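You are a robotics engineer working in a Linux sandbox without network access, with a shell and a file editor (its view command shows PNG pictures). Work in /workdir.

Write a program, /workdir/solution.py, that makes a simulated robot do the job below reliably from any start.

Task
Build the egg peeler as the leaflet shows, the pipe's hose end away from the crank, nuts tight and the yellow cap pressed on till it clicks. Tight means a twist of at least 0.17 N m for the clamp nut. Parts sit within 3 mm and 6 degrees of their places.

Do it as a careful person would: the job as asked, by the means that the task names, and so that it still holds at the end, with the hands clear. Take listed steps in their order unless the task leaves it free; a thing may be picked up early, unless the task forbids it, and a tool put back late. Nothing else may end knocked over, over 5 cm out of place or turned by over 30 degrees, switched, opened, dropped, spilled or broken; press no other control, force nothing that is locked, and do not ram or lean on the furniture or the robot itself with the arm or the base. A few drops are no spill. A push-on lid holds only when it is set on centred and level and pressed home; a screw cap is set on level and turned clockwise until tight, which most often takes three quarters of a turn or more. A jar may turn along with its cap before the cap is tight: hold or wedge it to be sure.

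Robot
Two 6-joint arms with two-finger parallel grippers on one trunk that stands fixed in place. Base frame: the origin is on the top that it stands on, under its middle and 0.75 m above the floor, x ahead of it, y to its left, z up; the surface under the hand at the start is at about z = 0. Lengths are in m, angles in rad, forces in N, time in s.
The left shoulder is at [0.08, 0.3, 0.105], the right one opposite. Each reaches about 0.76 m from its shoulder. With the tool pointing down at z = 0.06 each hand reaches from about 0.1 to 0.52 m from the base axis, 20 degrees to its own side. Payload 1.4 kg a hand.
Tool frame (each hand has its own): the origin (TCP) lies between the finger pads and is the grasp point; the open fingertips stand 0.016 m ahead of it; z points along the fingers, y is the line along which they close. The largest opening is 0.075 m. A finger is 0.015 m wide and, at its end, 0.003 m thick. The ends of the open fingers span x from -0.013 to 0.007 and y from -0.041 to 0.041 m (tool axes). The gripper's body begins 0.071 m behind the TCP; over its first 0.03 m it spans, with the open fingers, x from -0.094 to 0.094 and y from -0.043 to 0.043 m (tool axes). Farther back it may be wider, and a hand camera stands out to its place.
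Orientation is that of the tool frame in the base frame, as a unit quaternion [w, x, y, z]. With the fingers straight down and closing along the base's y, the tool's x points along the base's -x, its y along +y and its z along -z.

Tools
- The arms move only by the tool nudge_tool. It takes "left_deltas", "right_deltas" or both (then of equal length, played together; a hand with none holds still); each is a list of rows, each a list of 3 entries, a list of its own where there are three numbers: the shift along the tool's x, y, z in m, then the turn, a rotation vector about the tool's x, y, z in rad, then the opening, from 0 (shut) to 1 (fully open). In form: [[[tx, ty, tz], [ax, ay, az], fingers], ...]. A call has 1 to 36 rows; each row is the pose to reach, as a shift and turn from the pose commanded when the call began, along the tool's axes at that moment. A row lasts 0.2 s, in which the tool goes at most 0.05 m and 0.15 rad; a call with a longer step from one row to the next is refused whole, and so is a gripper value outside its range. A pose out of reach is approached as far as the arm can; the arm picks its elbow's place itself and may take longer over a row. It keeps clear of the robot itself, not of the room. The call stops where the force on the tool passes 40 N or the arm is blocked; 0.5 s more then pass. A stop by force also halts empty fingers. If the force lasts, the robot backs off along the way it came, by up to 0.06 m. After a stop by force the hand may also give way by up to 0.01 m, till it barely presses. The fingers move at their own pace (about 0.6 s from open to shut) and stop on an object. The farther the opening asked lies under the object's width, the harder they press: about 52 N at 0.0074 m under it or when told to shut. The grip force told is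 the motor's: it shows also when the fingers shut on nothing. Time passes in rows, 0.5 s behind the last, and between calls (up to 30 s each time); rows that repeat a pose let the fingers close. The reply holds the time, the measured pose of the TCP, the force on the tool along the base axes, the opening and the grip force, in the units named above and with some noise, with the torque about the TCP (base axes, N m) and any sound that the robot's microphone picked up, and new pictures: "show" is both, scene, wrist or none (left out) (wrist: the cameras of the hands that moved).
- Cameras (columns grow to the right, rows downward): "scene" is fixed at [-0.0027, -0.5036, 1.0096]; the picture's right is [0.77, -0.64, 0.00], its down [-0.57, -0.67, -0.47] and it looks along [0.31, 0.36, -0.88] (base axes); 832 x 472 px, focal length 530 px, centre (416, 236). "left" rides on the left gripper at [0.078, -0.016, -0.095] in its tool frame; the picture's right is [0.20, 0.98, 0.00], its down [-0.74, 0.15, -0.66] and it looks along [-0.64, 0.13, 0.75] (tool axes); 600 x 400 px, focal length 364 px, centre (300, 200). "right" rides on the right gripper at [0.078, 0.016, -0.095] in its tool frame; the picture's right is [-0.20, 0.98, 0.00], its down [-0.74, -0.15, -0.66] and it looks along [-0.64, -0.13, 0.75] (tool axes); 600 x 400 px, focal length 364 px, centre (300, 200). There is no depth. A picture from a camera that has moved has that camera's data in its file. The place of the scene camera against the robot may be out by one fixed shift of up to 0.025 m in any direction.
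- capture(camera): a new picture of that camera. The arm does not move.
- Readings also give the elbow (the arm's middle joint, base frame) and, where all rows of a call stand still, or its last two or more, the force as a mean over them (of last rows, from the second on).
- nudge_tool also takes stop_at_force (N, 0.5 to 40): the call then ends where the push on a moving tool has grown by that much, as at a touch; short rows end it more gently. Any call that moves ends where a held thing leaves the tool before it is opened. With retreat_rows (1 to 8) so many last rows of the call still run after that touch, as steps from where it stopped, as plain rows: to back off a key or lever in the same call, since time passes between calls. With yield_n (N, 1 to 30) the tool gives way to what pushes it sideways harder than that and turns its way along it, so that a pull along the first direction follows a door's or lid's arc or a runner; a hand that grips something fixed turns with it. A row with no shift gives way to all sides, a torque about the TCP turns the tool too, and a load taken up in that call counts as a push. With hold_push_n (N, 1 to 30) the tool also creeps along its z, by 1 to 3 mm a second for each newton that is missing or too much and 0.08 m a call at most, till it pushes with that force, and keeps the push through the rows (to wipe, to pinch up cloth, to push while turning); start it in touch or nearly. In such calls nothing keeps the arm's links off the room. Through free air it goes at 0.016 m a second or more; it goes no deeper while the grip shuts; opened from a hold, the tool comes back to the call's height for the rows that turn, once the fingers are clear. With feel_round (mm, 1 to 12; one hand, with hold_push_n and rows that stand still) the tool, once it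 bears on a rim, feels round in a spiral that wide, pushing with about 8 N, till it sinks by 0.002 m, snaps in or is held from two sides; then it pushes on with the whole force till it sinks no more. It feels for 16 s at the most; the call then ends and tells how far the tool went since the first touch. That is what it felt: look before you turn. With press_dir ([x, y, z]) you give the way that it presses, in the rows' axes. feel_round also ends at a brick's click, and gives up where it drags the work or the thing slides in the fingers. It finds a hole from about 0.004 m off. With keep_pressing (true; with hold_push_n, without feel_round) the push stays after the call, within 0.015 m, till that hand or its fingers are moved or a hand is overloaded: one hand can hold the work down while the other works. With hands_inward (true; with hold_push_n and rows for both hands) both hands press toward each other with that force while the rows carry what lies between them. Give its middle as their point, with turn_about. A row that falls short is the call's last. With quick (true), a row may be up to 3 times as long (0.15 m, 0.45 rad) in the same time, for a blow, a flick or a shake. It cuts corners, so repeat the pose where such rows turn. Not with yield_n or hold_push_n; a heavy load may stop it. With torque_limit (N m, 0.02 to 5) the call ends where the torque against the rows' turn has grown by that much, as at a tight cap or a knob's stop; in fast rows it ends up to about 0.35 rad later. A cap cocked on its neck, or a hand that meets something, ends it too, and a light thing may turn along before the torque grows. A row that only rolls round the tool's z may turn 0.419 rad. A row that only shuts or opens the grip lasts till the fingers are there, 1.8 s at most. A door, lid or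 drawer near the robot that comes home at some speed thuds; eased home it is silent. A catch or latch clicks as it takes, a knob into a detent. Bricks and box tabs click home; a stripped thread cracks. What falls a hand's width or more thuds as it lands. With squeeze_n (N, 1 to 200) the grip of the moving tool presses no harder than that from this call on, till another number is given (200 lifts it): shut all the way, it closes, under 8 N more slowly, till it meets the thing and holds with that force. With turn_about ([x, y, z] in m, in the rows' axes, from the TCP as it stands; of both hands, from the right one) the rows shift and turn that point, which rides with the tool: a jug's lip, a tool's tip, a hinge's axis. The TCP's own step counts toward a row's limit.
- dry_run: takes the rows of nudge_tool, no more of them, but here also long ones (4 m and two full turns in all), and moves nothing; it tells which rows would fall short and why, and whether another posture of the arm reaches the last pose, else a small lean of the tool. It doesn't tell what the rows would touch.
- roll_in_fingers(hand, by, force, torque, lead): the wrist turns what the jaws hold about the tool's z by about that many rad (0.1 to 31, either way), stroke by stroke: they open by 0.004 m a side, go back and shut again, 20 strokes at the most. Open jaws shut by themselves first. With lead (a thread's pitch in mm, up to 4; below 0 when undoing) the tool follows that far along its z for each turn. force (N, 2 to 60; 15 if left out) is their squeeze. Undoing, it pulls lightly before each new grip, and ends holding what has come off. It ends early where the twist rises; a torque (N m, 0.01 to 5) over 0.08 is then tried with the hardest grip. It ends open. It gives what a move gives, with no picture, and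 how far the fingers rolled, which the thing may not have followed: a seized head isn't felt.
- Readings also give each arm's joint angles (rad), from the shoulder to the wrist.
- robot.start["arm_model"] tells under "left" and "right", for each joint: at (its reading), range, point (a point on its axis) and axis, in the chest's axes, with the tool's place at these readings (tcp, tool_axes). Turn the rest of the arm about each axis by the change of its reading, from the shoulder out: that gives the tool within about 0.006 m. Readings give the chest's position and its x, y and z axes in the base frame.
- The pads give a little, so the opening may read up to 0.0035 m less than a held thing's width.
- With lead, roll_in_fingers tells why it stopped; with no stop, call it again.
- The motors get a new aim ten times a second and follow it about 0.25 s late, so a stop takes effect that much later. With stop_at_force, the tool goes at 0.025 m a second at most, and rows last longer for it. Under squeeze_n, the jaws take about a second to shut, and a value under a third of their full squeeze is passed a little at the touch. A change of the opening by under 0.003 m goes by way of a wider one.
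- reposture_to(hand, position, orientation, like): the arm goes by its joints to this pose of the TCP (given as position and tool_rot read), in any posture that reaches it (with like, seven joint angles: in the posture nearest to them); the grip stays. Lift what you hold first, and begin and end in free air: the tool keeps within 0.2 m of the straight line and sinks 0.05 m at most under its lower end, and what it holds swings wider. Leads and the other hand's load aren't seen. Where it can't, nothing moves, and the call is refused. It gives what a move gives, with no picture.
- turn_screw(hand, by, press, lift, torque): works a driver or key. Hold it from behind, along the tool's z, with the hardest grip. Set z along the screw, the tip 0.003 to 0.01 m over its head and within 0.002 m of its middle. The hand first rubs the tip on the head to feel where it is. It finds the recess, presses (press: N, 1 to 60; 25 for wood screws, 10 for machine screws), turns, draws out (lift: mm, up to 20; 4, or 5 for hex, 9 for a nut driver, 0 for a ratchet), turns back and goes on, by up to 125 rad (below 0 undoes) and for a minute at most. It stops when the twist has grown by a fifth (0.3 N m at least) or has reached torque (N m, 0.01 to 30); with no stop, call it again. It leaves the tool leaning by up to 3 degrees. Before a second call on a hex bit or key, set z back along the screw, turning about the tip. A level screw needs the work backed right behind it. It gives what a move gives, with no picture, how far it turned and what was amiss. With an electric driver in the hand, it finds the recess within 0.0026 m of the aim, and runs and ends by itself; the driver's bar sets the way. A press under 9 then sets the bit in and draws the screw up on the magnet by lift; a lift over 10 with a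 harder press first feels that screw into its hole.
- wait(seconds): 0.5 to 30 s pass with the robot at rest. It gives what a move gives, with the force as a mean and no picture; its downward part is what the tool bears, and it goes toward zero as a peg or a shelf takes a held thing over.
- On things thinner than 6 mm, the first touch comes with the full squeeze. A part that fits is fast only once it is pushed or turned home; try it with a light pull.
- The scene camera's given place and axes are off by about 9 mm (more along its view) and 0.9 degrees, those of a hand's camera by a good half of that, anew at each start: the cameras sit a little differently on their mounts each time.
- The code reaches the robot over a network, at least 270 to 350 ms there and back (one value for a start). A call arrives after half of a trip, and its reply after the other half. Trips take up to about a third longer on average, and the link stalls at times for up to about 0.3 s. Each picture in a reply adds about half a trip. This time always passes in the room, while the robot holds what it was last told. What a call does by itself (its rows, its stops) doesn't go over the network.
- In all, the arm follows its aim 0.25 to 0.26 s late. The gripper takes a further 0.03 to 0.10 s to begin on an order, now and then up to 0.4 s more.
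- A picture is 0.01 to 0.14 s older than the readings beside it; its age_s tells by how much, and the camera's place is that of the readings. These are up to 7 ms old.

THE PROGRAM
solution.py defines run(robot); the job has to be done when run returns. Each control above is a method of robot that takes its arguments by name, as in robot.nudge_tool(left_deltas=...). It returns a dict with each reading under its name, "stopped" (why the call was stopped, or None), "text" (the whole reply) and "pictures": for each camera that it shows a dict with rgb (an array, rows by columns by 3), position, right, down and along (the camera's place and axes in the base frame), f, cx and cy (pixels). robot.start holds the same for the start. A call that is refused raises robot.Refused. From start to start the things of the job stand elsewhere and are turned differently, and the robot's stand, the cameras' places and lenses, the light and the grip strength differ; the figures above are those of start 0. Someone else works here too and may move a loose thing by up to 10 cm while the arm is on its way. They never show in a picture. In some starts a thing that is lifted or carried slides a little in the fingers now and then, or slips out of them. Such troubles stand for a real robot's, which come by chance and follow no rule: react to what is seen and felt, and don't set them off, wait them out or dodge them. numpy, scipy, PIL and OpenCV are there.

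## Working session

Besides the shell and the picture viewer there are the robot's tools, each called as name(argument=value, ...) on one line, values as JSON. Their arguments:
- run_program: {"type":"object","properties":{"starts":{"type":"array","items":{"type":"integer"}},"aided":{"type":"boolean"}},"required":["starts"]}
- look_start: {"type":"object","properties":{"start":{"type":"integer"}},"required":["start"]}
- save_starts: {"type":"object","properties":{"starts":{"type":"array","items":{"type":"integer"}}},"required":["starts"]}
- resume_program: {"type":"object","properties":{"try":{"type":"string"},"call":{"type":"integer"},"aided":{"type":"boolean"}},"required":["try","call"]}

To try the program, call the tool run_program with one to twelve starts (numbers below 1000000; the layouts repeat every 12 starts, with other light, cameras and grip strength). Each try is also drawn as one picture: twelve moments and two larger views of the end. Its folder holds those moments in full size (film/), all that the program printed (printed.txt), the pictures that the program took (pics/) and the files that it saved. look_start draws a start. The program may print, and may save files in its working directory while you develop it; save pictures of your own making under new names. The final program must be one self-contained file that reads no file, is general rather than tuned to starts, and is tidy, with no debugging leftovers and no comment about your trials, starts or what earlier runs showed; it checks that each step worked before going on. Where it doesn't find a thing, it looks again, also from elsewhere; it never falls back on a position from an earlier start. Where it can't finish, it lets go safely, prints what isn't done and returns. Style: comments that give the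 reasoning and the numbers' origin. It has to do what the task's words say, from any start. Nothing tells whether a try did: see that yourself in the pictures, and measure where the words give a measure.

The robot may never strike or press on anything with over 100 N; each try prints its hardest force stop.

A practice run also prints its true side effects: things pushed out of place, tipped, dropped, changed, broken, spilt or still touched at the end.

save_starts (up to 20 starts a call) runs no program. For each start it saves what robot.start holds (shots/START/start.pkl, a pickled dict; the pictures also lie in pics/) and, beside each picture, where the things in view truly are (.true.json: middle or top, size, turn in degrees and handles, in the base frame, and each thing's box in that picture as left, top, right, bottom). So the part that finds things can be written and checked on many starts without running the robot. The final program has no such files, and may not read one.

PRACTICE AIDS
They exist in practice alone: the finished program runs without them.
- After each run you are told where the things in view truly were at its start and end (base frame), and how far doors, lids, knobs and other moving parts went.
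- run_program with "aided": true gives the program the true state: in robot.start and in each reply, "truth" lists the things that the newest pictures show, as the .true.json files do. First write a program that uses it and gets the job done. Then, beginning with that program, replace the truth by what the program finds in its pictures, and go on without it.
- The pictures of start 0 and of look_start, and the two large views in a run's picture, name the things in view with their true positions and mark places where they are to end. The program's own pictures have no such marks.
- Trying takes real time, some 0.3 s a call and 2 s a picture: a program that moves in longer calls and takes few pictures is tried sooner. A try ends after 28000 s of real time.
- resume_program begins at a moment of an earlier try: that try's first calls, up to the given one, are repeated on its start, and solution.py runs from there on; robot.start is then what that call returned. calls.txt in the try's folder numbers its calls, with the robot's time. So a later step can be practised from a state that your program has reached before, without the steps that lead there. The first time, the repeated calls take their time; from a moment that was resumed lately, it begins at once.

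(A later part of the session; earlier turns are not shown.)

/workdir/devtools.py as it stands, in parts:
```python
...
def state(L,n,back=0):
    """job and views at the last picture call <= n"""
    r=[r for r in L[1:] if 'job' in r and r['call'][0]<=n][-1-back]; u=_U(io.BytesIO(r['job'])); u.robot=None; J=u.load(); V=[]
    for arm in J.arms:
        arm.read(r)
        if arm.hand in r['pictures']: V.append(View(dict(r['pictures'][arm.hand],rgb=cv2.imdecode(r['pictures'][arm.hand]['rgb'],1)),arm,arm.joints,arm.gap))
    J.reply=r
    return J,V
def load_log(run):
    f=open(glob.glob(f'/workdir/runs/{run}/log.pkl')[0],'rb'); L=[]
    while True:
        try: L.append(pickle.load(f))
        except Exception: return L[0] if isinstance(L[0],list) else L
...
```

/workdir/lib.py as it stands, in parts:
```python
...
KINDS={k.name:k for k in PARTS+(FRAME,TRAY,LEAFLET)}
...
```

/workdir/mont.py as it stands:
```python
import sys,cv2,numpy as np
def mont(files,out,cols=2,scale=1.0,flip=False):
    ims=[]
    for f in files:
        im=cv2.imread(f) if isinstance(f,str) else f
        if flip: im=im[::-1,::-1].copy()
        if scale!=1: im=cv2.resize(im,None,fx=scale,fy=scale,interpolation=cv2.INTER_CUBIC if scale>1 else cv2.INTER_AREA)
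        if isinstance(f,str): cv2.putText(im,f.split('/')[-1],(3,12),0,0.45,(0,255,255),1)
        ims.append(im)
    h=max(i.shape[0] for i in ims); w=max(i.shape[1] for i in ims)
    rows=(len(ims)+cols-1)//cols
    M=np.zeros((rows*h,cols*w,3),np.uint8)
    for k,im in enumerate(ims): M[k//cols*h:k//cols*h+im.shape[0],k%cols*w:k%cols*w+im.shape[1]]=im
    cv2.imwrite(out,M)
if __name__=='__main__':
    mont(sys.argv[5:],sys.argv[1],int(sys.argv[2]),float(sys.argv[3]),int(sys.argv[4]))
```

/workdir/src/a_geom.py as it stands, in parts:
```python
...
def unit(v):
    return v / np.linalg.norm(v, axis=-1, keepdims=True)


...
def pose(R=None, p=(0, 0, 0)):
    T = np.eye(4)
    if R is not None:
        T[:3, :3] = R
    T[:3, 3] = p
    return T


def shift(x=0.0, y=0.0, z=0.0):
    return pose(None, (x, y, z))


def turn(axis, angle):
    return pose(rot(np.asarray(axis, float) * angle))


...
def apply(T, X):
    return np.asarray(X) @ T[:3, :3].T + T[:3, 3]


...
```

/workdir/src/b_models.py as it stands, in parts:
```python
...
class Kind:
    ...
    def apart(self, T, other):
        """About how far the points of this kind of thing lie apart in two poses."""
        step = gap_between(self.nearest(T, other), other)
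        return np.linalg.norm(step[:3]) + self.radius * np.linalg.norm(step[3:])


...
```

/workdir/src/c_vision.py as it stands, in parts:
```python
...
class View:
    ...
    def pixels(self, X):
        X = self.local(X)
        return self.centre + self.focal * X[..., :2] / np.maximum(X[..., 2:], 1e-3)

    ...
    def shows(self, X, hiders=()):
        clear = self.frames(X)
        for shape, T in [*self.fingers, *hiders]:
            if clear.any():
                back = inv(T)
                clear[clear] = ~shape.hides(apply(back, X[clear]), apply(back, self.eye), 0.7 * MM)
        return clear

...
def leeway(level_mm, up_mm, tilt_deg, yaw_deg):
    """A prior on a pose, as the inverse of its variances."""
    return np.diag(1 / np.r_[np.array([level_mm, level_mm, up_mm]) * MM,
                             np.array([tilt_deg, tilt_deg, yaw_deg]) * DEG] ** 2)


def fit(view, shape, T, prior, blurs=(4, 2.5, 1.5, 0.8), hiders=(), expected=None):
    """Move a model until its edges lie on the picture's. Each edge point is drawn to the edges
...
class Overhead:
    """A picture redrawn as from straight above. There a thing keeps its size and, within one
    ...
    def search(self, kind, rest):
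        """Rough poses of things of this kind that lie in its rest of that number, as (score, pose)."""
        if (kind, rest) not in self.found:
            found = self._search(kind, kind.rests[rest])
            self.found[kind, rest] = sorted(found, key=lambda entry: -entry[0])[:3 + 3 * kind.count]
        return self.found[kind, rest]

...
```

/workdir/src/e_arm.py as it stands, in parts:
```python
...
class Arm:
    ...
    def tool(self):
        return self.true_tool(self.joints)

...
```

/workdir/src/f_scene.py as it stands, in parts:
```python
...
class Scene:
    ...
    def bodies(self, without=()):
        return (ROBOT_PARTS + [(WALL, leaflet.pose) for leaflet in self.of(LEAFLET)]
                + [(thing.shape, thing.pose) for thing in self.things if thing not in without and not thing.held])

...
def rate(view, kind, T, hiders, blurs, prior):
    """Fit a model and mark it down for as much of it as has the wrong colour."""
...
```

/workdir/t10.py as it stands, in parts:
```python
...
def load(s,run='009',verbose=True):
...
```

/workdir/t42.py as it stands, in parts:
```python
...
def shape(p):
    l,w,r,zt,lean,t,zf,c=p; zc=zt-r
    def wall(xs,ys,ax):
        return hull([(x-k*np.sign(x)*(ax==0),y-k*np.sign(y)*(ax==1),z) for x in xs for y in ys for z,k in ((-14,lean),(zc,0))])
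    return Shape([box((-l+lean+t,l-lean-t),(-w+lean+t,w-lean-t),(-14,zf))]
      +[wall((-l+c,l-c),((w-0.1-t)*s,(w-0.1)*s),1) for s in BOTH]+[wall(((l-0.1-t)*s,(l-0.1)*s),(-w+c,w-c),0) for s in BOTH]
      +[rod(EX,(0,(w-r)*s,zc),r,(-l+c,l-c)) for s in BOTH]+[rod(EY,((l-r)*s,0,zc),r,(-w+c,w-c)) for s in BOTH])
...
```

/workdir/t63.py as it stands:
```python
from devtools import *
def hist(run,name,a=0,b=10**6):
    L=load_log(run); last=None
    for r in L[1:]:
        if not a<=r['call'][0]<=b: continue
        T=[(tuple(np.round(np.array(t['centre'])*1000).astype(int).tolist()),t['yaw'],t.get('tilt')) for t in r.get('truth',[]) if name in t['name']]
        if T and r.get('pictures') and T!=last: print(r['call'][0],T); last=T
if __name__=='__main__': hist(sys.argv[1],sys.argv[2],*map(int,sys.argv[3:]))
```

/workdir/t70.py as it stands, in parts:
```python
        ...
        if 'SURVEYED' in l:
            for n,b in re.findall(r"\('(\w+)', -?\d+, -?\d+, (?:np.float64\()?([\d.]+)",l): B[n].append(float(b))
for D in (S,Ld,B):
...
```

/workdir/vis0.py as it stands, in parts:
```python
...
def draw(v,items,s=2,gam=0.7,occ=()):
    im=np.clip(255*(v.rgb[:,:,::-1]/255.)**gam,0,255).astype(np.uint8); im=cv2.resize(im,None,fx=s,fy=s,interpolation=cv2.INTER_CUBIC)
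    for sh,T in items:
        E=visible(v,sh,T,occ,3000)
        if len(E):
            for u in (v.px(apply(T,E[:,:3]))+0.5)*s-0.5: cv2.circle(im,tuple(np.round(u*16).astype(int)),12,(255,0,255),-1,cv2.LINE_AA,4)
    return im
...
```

View /workdir/v/a.png

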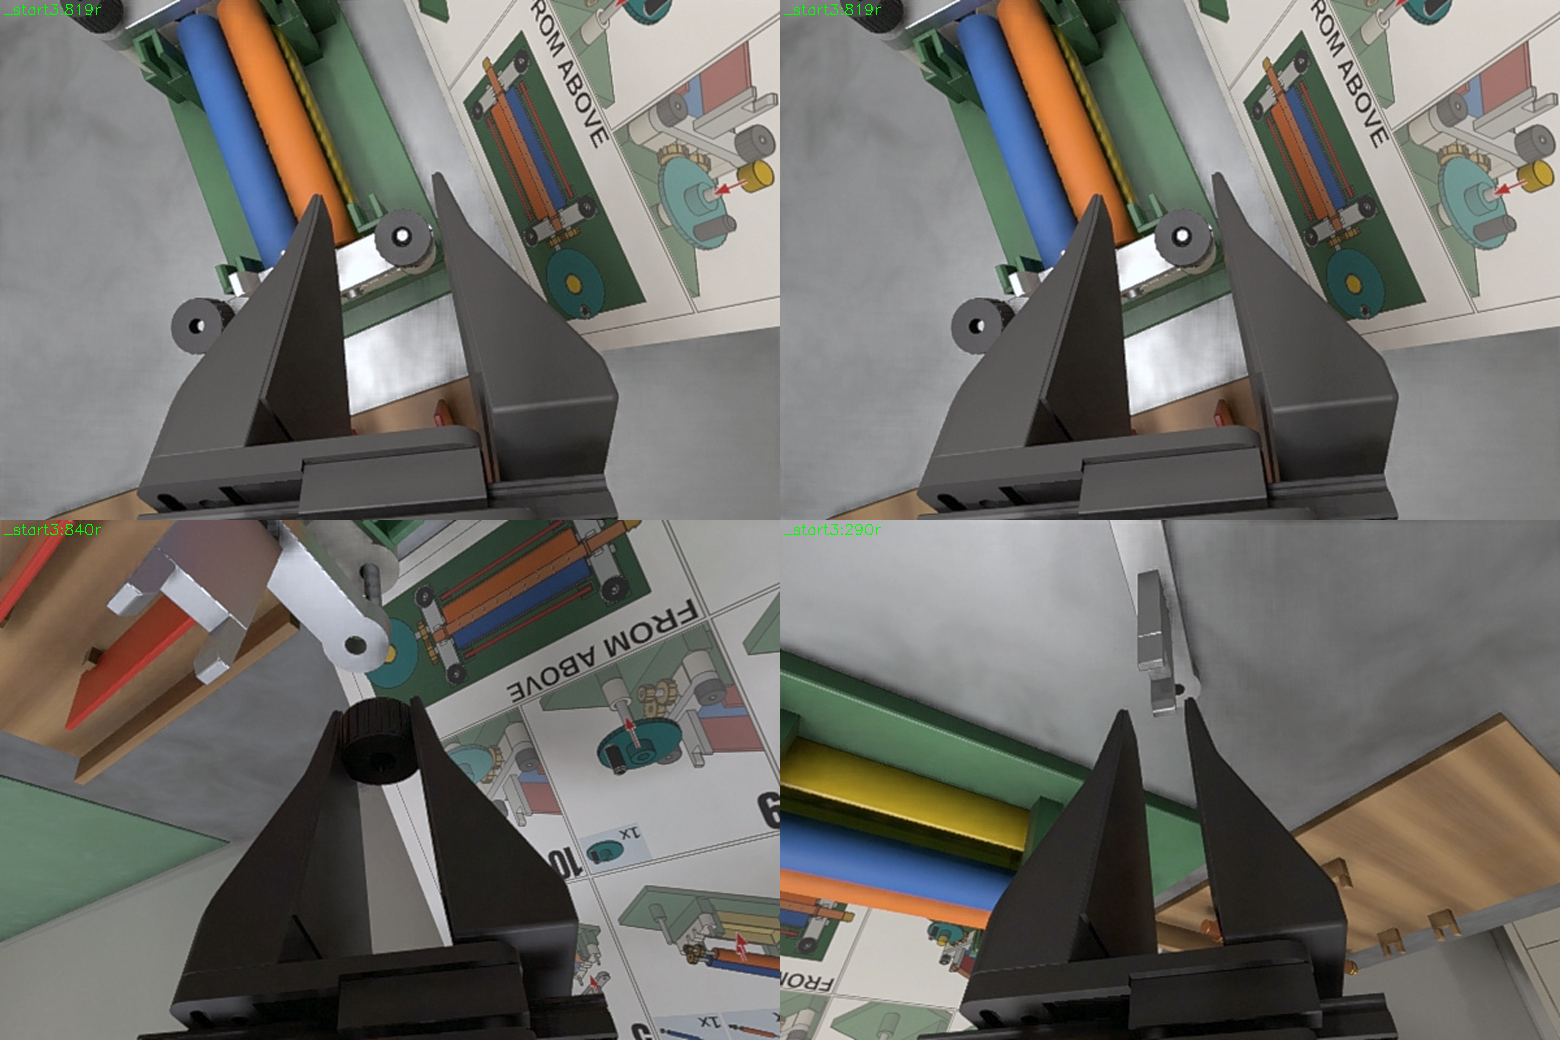

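```bash
cd /workdir; cat > t85.py <<'E'
from devtools import *
import os
for d in sorted(glob.glob('runs/0[123]*/log.pkl')):
    run=d.split('/')[1]
    if int(run.split('start')[1])%12 not in (0,3,9) or os.path.getsize(d)<3e6: continue
    try: L=load_log(run)
    except Exception as e: continue
    S=set()
    for r in L[1:]:
        for t in r.get('truth',[]):
            if t['name'] in('clamp nut','spacer') and (t['tilt']>60): S.add((t['name'][-3:],round(t['centre'][2]*1000),round(t['tilt']/10)*10))
    print(run,sorted(S))
E
python t85.py | cut -c1-400; grep -h -B1 -A0 "seated clamp nut" runs/02[89]*/notes.txt runs/032*/notes.txt | grep seated | awk '{print $10}' | sort -n | tr '\n' ' '; python show.py -s 4 -c 2 -d 0 -z 110,130,360,290 032_start3:819 822
```

```text
012_start0 [('nut', 11, 90)]
026_start0 [('nut', 11, 90)]
026_start9 []
027_start0 [('nut', 11, 90), ('nut', 35, 90)]
027_start9 []
028_start0 [('nut', 11, 90)]
029_start9 [('nut', 61, 60), ('nut', 111, 80), ('nut', 134, 70), ('nut', 135, 80)]
032_start3 [('cer', 10, 90), ('nut', 11, 90), ('nut', 38, 90), ('nut', 83, 180), ('nut', 93, 180), ('nut', 94, 180), ('nut', 95, 170), ('nut', 101, 170), ('nut', 106, 180), ('nut', 107, 170), ('nut', 107, 180), ('nut', 108, 170), ('nut', 108, 180), ('nut', 109, 180), ('nut', 110, 180), ('nut', 111, 180), ('nut', 112, 170), ('nut', 112, 180), ('nut', 119, 170), ('nut', 119, 180), ('nut', 120, 180),
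-4.9 -4.0 -0.7 -0.6 -0.5 -0.5 -0.4 -0.4 -0.3 -0.2 0.1 0.1 0.2 0.3 0.3 0.4 0.5 0.6 0.7 0.7 0.8 1.0 1.2 1.2 1.3 1.5 1.6 2.2 
```

```bash
cd /workdir; python show.py -s 4 -c 2 -d 0 -z 110,130,360,290 032_start3:819 794 798 806 && ls -la v/a.png; grep -n "clamp nut" runs/027_start0/notes.txt runs/028_start0/notes.txt | cut -c1-170 | head -40; python t63.py 027_start0 "clamp nut" | cut -c1-220 | grep "90)" | tail -5
```

```text
-rw-r--r-- 1 agent agent 2199151 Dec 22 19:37 v/a.png
runs/027_start0/notes.txt:195:516 1192  see clamp nut right 0.82 1.00 [-1.7 0.6 1.0 0.7 -0.8 0.1]
runs/027_start0/notes.txt:196:516 1192 PICK clamp nut right 1.57 [176.2 -401.9 7.5] [-0.1 -0.0 11.2] [-1.4 -0.5 -9.9] False
runs/027_start0/notes.txt:197:519 1197  see clamp nut right 0.83 1.00 [0.1 0.3 0.4 0.7 0.3 -0.0]
runs/027_start0/notes.txt:207:541 1236  seated clamp nut 0.85 1.00 [0.4 0.2 0.2 -0.8 -0.4 -0.0]
runs/027_start0/notes.txt:212:555 1283  see clamp nut right 0.82 1.00 [-2.7 -1.6 1.1 -0.8 0.8 0.0]
runs/027_start0/notes.txt:213:555 1283 PICK clamp nut right 1.82 [394.6 -342.2 16.4] [0.9 -1.6 11.0] [-1.7 2.9 -9.4] False
runs/027_start0/notes.txt:214:558 1292  see clamp nut right 0.83 1.00 [0.7 1.5 0.8 0.0 0.4 -0.0]
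runs/027_start0/notes.txt:224:577 1334  seated clamp nut 0.80 1.00 [0.0 -0.1 0.8 0.0 0.8 -0.0]
runs/027_start0/notes.txt:229:594 1391  see clamp nut left 0.00 0.00 [-0.7 2.0 -0.3 -0.0 -0.0 -0.0]
runs/027_start0/notes.txt:230:594 1391 PICK clamp nut left 2.98 [232.3 -126.1 11.2] [7.1 0.0 -8.6] [0.7 -6.0 -8.0] False
runs/027_start0/notes.txt:231:598 1397  see clamp nut left 0.66 1.00 [-0.6 2.4 -0.9 -2.5 -0.2 -1.6]
runs/027_start0/notes.txt:241:619 1439  seated clamp nut 0.76 1.00 [0.8 0.3 0.7 0.2 -0.2 -0.0]
runs/027_start0/notes.txt:246:632 1481  see clamp nut left 0.76 1.00 [0.1 1.8 1.7 0.9 -0.5 0.0]
runs/027_start0/notes.txt:247:632 1481 PICK clamp nut left 1.80 [128.8 -168.6 8.7] [3.6 1.0 10.5] [-4.7 -1.3 -8.7] False
runs/027_start0/notes.txt:248:635 1486  see clamp nut left 0.78 1.00 [0.2 0.2 0.8 1.2 -0.0 0.1]
runs/027_start0/notes.txt:258:659 1528  seated clamp nut 0.59 1.00 [-0.3 0.2 0.4 0.3 -0.2 -0.0]
555 [((335, 21, 98), 180.0, 0), ((396, -341, 15), 111.0, 0), ((232, -126, 11), -174.0, 90)]
565 [((335, 21, 98), 180.0, 0), ((342, 114, 140), -13.0, 2), ((232, -126, 11), -174.0, 90), ((129, -170, 7), 5.0, 0)]
567 [((335, 21, 98), 180.0, 0), ((341, 115, 111), -13.0, 1), ((232, -126, 11), -174.0, 90), ((129, -170, 7), 5.0, 0)]
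573 [((335, 21, 98), 180.0, 0), ((341, 115, 99), -15.0, 0), ((232, -126, 11), -174.0, 90), ((129, -170, 7), 5.0, 0)]
594 [((335, 21, 98), 180.0, 0), ((341, 115, 98), 78.0, 0), ((232, -126, 11), -174.0, 90)]
```

View /workdir/v/a.png

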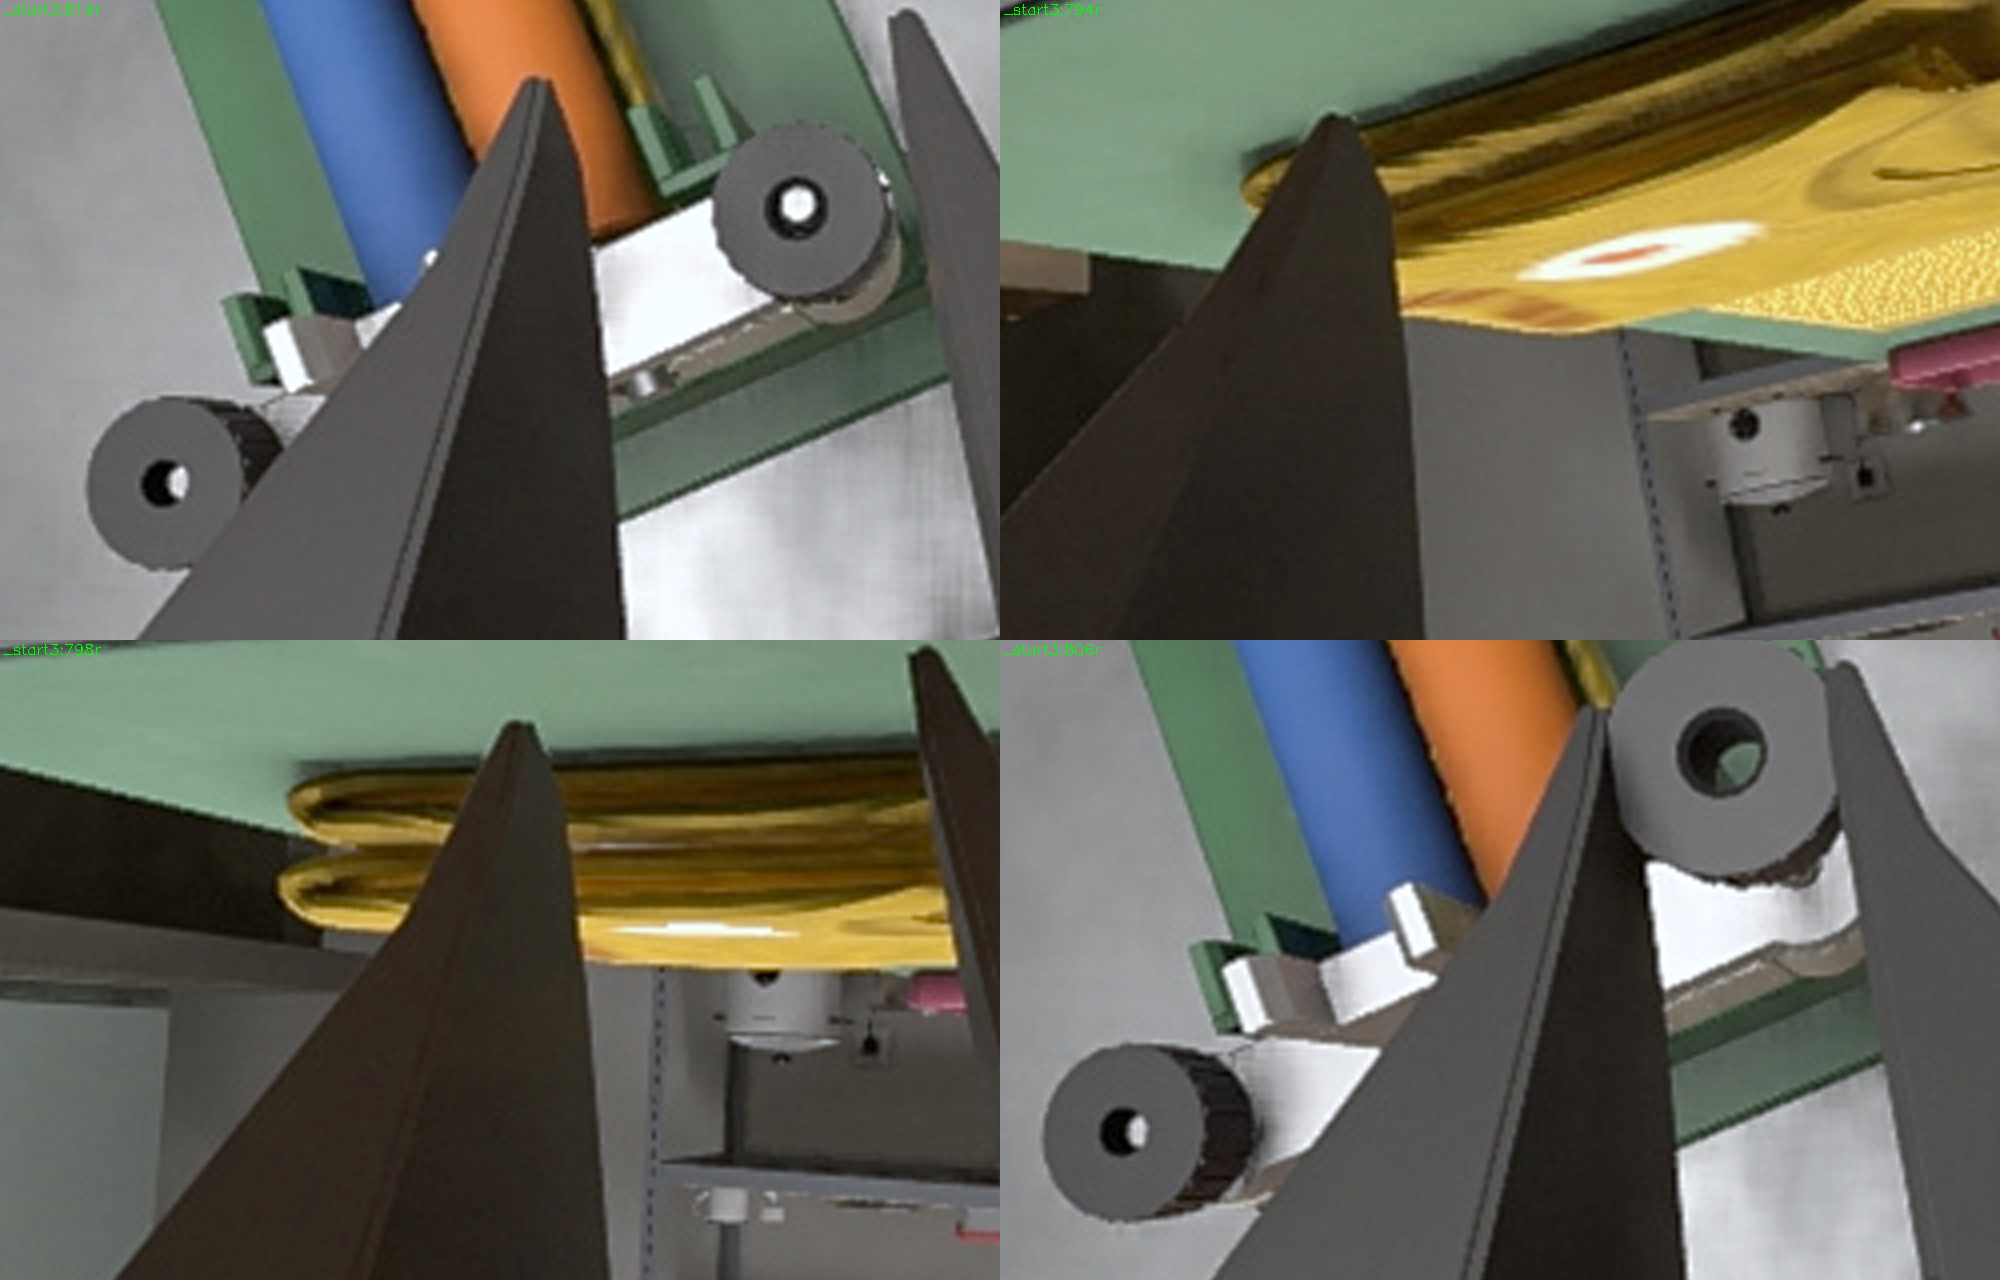

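```bash
cd /workdir; cat > t86.py <<'E'
from devtools import *
import mont
L=load_log('032_start3'); c=[]
P=np.array([0.192,-0.421,0.011])
for r in L[1:]:
    if 'job' in r and any(t['name']=='spacer' for t in r.get('truth',[])):
        n=r['call'][0]
        if n<40: continue
        J2,V=state(L,n); sp=J2.scene.of(SPACER)[0]
        for v in V:
            if v.shows(P[None])[0]:
                w=unit(v.eye-P); d=np.linalg.norm(v.eye-P); c.append((float(w@sp.pose[:3,2]),d,n,v))
ims=[]
for sgn in (1,-1):
    for f,d,n,v in sorted(c,key=lambda e:-sgn*e[0]/e[1]**1.5)[:5]:
        u=v.pixels(P[None])[0]; im=draw(v,[],1,0.8); s=int(0.03*364/d)
        im=cv2.resize(cv2.getRectSubPix(im,(2*s,2*s),(float(u[0]),float(u[1]))),(360,360),interpolation=cv2.INTER_CUBIC); cv2.putText(im,f'{n} {f:.2f} {d:.2f}',(3,14),0,0.5,(0,255,0),1); ims.append(im)
mont.mont(ims,'v/a.png',5)
E
python t86.py && echo ok
```

```text
ok
```

View /workdir/v/a.png

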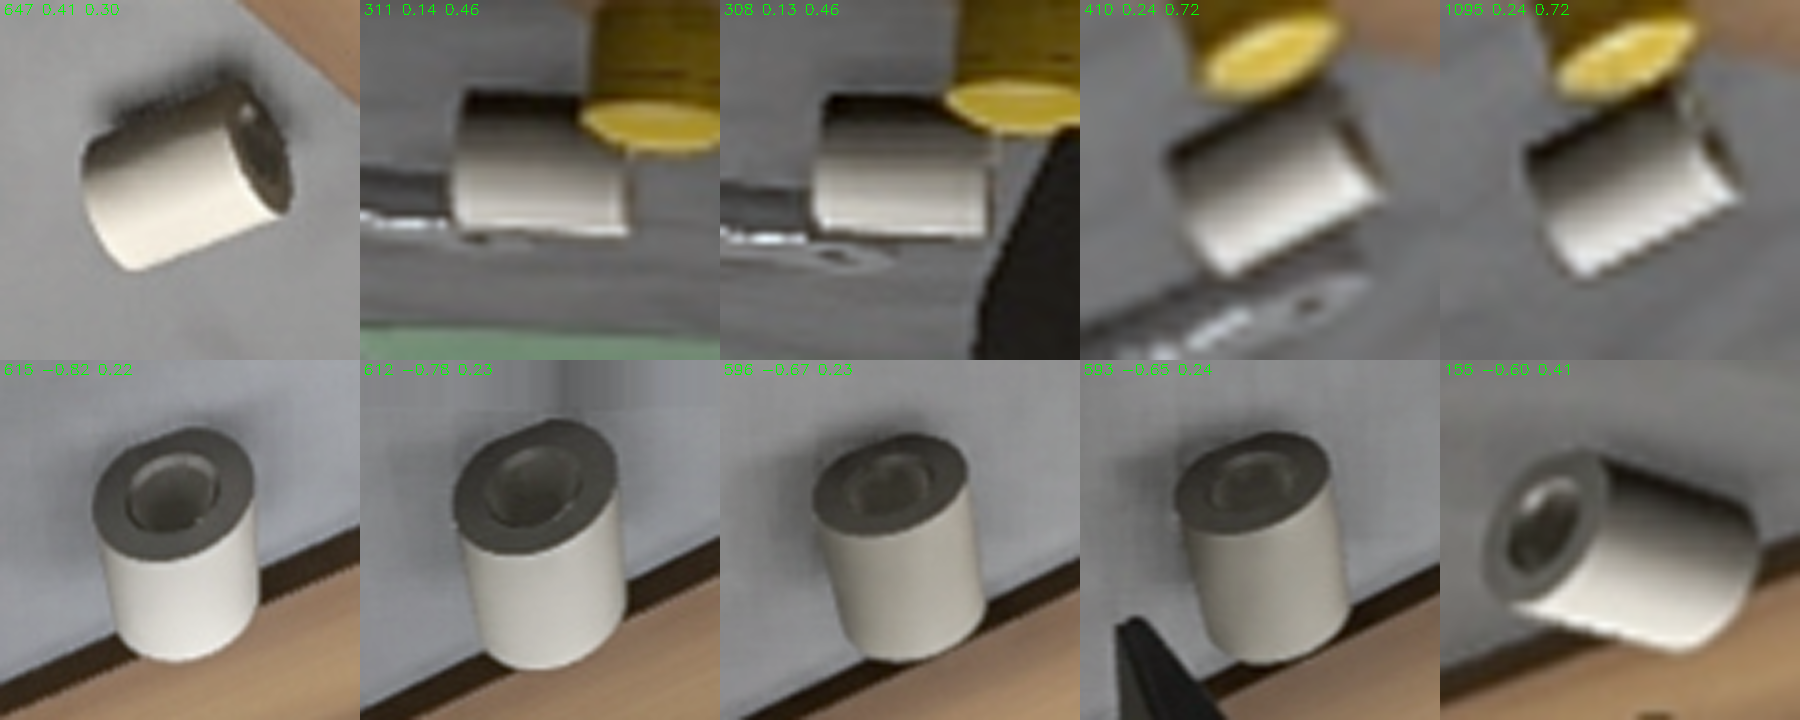

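```bash
cd /workdir; cat > t87.py <<'E'
from devtools import *
import mont
ims=[]
for run,kind in (('032_start5',SPACER),('032_start28',SPACER),('031_start16',SPACER),('032_start3',NUT)):
    L=load_log(run); k=0
    for r in L[1:]:
        if 'job' not in r: continue
        if not any(t['name']==kind.name and t['centre'][2]>0.03 and (kind is SPACER or t['tilt']>100) for t in r.get('truth',[])): continue
        J,V=state(L,r['call'][0])
        for v in V:
            if v.arm.load and v.arm.load.kind is kind and k<5:
                P=apply(v.tool@v.arm.hold,[[0,0,0]]); d=np.linalg.norm(v.eye-P[0]); u=v.pixels(P)[0]; s=int(0.024*364/d); k+=1
                im=cv2.resize(cv2.getRectSubPix(draw(v,[],1,0.7),(2*s,2*s),(float(u[0]),float(u[1]))),(330,330),interpolation=cv2.INTER_CUBIC); cv2.putText(im,f'{run[-7:]} {r["call"][0]}',(3,14),0,0.5,(0,255,0),1); ims.append(im)
mont.mont(ims,'v/a.png',5)
E
python t87.py && echo ok
```

```text
ok
```

View /workdir/v/a.png

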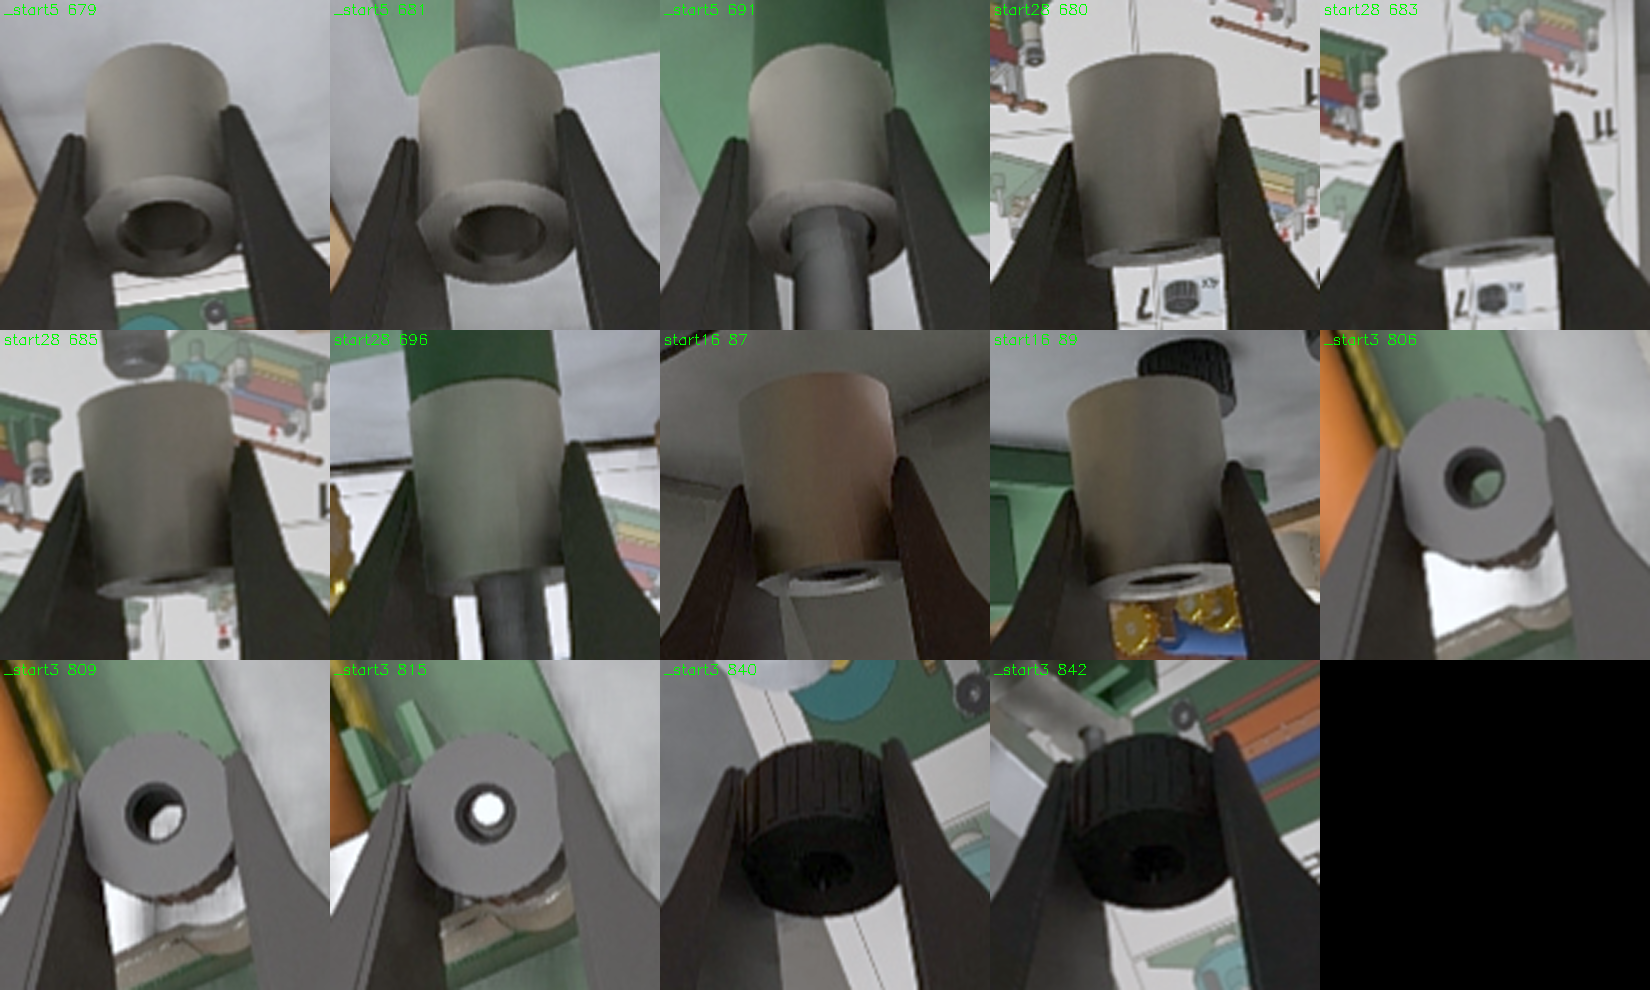

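```bash
cd /workdir; grep SURV runs/032_start3/notes.txt | sed 's/np.float64//g' | cut -c1-900; cat > t88.py <<'E'
from devtools import *
import mont
run=sys.argv[1]; L=load_log(run); x,y,z,yaw=map(float,sys.argv[3:7]); kind=KINDS[sys.argv[2]]; T=shift(x*MM,y*MM,z*MM)@turn(EZ,yaw*DEG); ims=[]
a,b=map(int,sys.argv[7:9]); J0,_=state(L,60)
for r in L[1:]:
    if 'job' in r and a<=r['call'][0]<=b:
        n=r['call'][0]; J,V=state(L,n)
        for v in V:
            sh=v.shows(apply(T,kind.shape.body),ROBOT_PARTS).mean(); d=np.linalg.norm(v.eye-T[:3,3])
            if sh>0.5 and d<0.6:
                m=rate(v,kind,T,ROBOT_PARTS,(4,2.2,1.2,0.8),leeway(4,3,5,4)); f=fit(v,kind.shape,T,leeway(4,3,5,4),(4,2.2,1.2,0.8),ROBOT_PARTS)
                C=sorted(Overhead(v,J.scene.bodies(J.scene.of(TRAY))).search(kind,0),key=lambda e:-e[0]); near=[(round(s,2),i) for i,(s,U_) in enumerate(C) if kind.apart(U_,T)<0.025]
                print(n,v.arm.hand[0],'d %.2f sh %.2f rate %.2f fit %.2f share %.2f'%(d,sh,m.score,f.score,m.share),near,[round(s,2) for s,_ in C[:4]])
                u=v.pixels(T[None,:3,3])[0]; s=int(0.09*364/d)
                im=cv2.resize(cv2.getRectSubPix(draw(v,[],1,1),(2*s,2*s),(float(u[0]),float(u[1]))),(300,300),interpolation=cv2.INTER_CUBIC); cv2.putText(im,f'{n}',(3,14),0,0.5,(0,255,0),1); ims.append(im)
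mont.mont(ims[:15],'v/a.png',5)
E
python t88.py 032_start3 "bearing clamp" 114 -465 20 66 0 600 | sed 's/np.float..//g'; sed -n '/^class Overhead/,$p' src/c_vision.py
```

```text
35 166 SURVEYED [('frame', 453, -100, 0.0), ('leaflet', 554, -89, (0.7)), ('tray', 381, -419, (0.76)), ('tray', 379, 209, (0.75)), ('pipe', 481, 197, (0.64)), ('pan', 263, 171, (0.67)), ('guard', 436, -370, (0.85)), ('guard', 491, -370, (0.83)), ('clamp', 277, -106, (0.79)), ('block', 256, 48, (0.76)), ('block', 112, -135, (0.67)), ('wheel', 322, -397, (0.73)), ('nut', 302, -316, (0.73)), ('nut', 380, -604, (0.72)), ('nut', 258, -583, (0.64)), ('nut', 345, -561, (0.63)), ('cap', 233, -352, (0.77)), ('spacer', 193, -421, (0.55)), ('roller', 425, 220, (0.54)), ('roller', 369, 225, (0.54)), ('clamp', 536, -209, (0.54))] lack []
17 r d 0.30 sh 0.75 rate 0.82 fit 0.82 share 0.61 [((0.44), 0)] [(0.44), (0.43), (0.43), (0.43)]
26 r d 0.31 sh 0.79 rate 0.63 fit 0.63 share 0.84 [((0.51), 0), ((0.49), 1), ((0.4), 2), ((0.36), 5)] [(0.51), (0.49), (0.4), (0.39)]
308 l d 0.53 sh 1.00 rate 0.59 fit 0.64 share 1.00 [((0.33), 0), ((0.33), 2), ((0.31), 3)] [(0.33), (0.33), (0.33), (0.31)]
311 l d 0.52 sh 0.58 rate 0.63 fit 0.63 share 0.40 [] [(0.36), (0.35), (0.34), (0.32)]
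584 r d 0.30 sh 0.71 rate 0.82 fit 0.82 share 0.59 [((0.43), 0)] [(0.43), (0.37), (0.37), (0.36)]
589 r d 0.30 sh 1.00 rate 0.74 fit 0.74 share 1.00 [((0.48), 0), ((0.4), 1)] [(0.48), (0.4), (0.31), (0.3)]
591 r d 0.33 sh 1.00 rate 0.75 fit 0.75 share 0.98 [((0.47), 0), ((0.38), 1)] [(0.47), (0.38), (0.34), (0.33)]
593 r d 0.20 sh 0.75 rate 0.69 fit 0.69 share 0.78 [] [(0.28), (0.27), (0.27), (0.27)]
596 r d 0.19 sh 0.79 rate 0.71 fit 0.71 share 0.77 [((0.25), 2)] [(0.27), (0.26), (0.25), (0.24)]
class Overhead:
    """A picture redrawn as from straight above. There a thing keeps its size and, within one
    tile, its look wherever it lies, so a template can be slid over it cheaply."""

    def __init__(self, view, hiders=()):
        self.view = view
        self.low = np.maximum(view.eye[:2] - 0.52, AREA_LOW)
        high = np.minimum(view.eye[:2] + 0.52, AREA_HIGH)
        xs, ys = (self.low[k] + MM * np.arange((high[k] - self.low[k]) // (4 * MM) * 4) for k in (0, 1))
        X = np.stack([*np.meshgrid(xs, ys), np.full((len(ys), len(xs)), SEARCH_HEIGHT)], -1)
        uv = np.float32(view.pixels(X))
        image = cv2.remap(view.image, uv[..., 0], uv[..., 1], cv2.INTER_LINEAR,
                          borderMode=cv2.BORDER_REPLICATE)
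        coarse = X[::4, ::4]
        clear = view.shows(coarse.reshape(-1, 3), hiders).reshape(coarse.shape[:2])
        self.clear = cv2.erode(np.uint8(clear), np.ones((3, 3), np.uint8)).repeat(2, 0).repeat(2, 1) > 0
        self.image = image[::2, ::2].copy()
        self.edges = edge_maps(*gradients(image), 3)[:, ::2, ::2].copy()
        self.found = {}

    def layers(self, colour, step):
        """Eight edge maps and one of the colour, in cells of `step` times 2 mm. What is out of
        sight counts a little, as it speaks neither for nor against."""
        maps = np.concatenate([self.edges, likeness(self.image, colour)[None]])
        if step > 1:
            maps = np.array([cv2.dilate(m, np.ones((2 * step - 1,) * 2, np.uint8)) for m in maps])
        maps = np.where(self.clear, maps, 0.28)[:, ::step, ::step]
        return np.uint8(255 * maps)

    def search(self, kind, rest):
        """Rough poses of things of this kind that lie in its rest of that number, as (score, pose)."""
        if (kind, rest) not in self.found:
            found = self._search(kind, kind.rests[rest])
            self.found[kind, rest] = sorted(found, key=lambda entry: -entry[0])[:3 + 3 * kind.count]
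        return self.found[kind, rest]

    def _search(self, kind, rest):
        step = 2 if kind.radius > 0.14 else 1
        cell = 2 * MM * step
        layers = self.layers(kind.colour, step)
        margin = int(1.6 * kind.radius / cell) + 2 * TILE
        windows = sliding_window_view(np.pad(layers, ((0, 0), (margin, margin), (margin, margin)),
                                             constant_values=70), (TILE, TILE), axis=(1, 2))
        # Only tiles are tried around which there is some of the thing's colour next to edges.
        hint = np.float32((layers[8] > 128) & (layers[:8].max(0) > 150))
        hint = cv2.boxFilter(hint, -1, (TILE + int(0.7 * kind.radius / cell),) * 2, normalize=False)
        found = []
        for row, column in itertools.product(*(range(0, n - TILE // 2, TILE) for n in hint.shape)):
            middle = np.r_[self.low + cell * (np.array([column, row]) + TILE // 2), 0]
            if hint[row + TILE // 2, column + TILE // 2] < 0.8 * kind.radius / cell:
                continue
            poses = shift(*middle) @ headings_of(kind, rest, cell)
            scores = np.array([self._slide(kind, T, windows, cell, margin) for T in poses])
            for _ in range(min(kind.count, 3)):
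                k, v, u = np.unravel_index(scores.argmax(), scores.shape)
                place = shift(cell * (u - TILE // 2), cell * (v - TILE // 2))
                found.append((scores[k, v, u], place @ poses[k]))
                scores[:, max(v - 7, 0):v + 8, max(u - 7, 0):u + 8] = 0
        return found

    def _slide(self, kind, T, windows, cell, margin):
        eye = self.view.eye
        edges = facing_edges(kind, apply(inv(T), eye))
        X = apply(T, np.vstack([edges[:, :3], edges[:, :3] + MM * edges[:, 3:], kind.shape.body]))
        xy = eye[:2] + (X[:, :2] - eye[:2]) * (SEARCH_HEIGHT - eye[2]) / (X[:, 2:] - eye[2])
        n = len(edges)
        along = xy[n:2 * n] - xy[:n]
        cells = np.round((xy - self.low) / cell).astype(int) + margin - TILE // 2
        cells = np.clip(cells, 0, np.array(windows.shape[2:0:-1]) - 1)
        outline = windows[direction_bin(along[:, ::-1] * [-1, 1]), cells[:n, 1], cells[:n, 0]]
        colour = windows[8, cells[2 * n:, 1], cells[2 * n:, 0]]
        return (outline.sum(0, np.uint16) / (255 * n)
                * (0.4 + 0.6 * colour.sum(0, np.uint16) / (255 * len(colour))))


def headings_of(kind, rest, cell):
    """A way of lying, turned in steps that move the thing's ends by under two cells."""
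    if kind.spin is not None and abs(rest[2, :3] @ kind.spin) > 0.99:
        return rest[None]
    if kind.facing:
        return turns(2, np.arange(-30, 31, 3) * DEG) @ rest
    span = np.pi if any(rest[2, :3] @ twin[:3, :3] @ rest[2, :3] > 0.99 for twin in kind.twins[1:]) \
        else 2 * np.pi
    n = int(np.ceil(span * kind.radius / (2.6 * cell)))
    return turns(2, np.arange(n) * span / n) @ rest


FACING_EDGES = {}


def facing_edges(kind, eye):
    """Up to 80 edge points seen from about that direction; kept, as many directions recur."""
    direction = np.round(unit(eye) * 5)
    key = (kind.name, *direction)
    if key not in FACING_EDGES:
        eye = 0.4 * unit(direction)
        edges = kind.shape.outline(eye)
        edges = thinned(edges, 500)
        edges = edges[~kind.shape.hides(edges[:, :3], eye) & (np.abs(edges[:, 3:] @ unit(eye)) < 0.85)]
        FACING_EDGES[key] = thinned(edges, 80)
    return FACING_EDGES[key]
```

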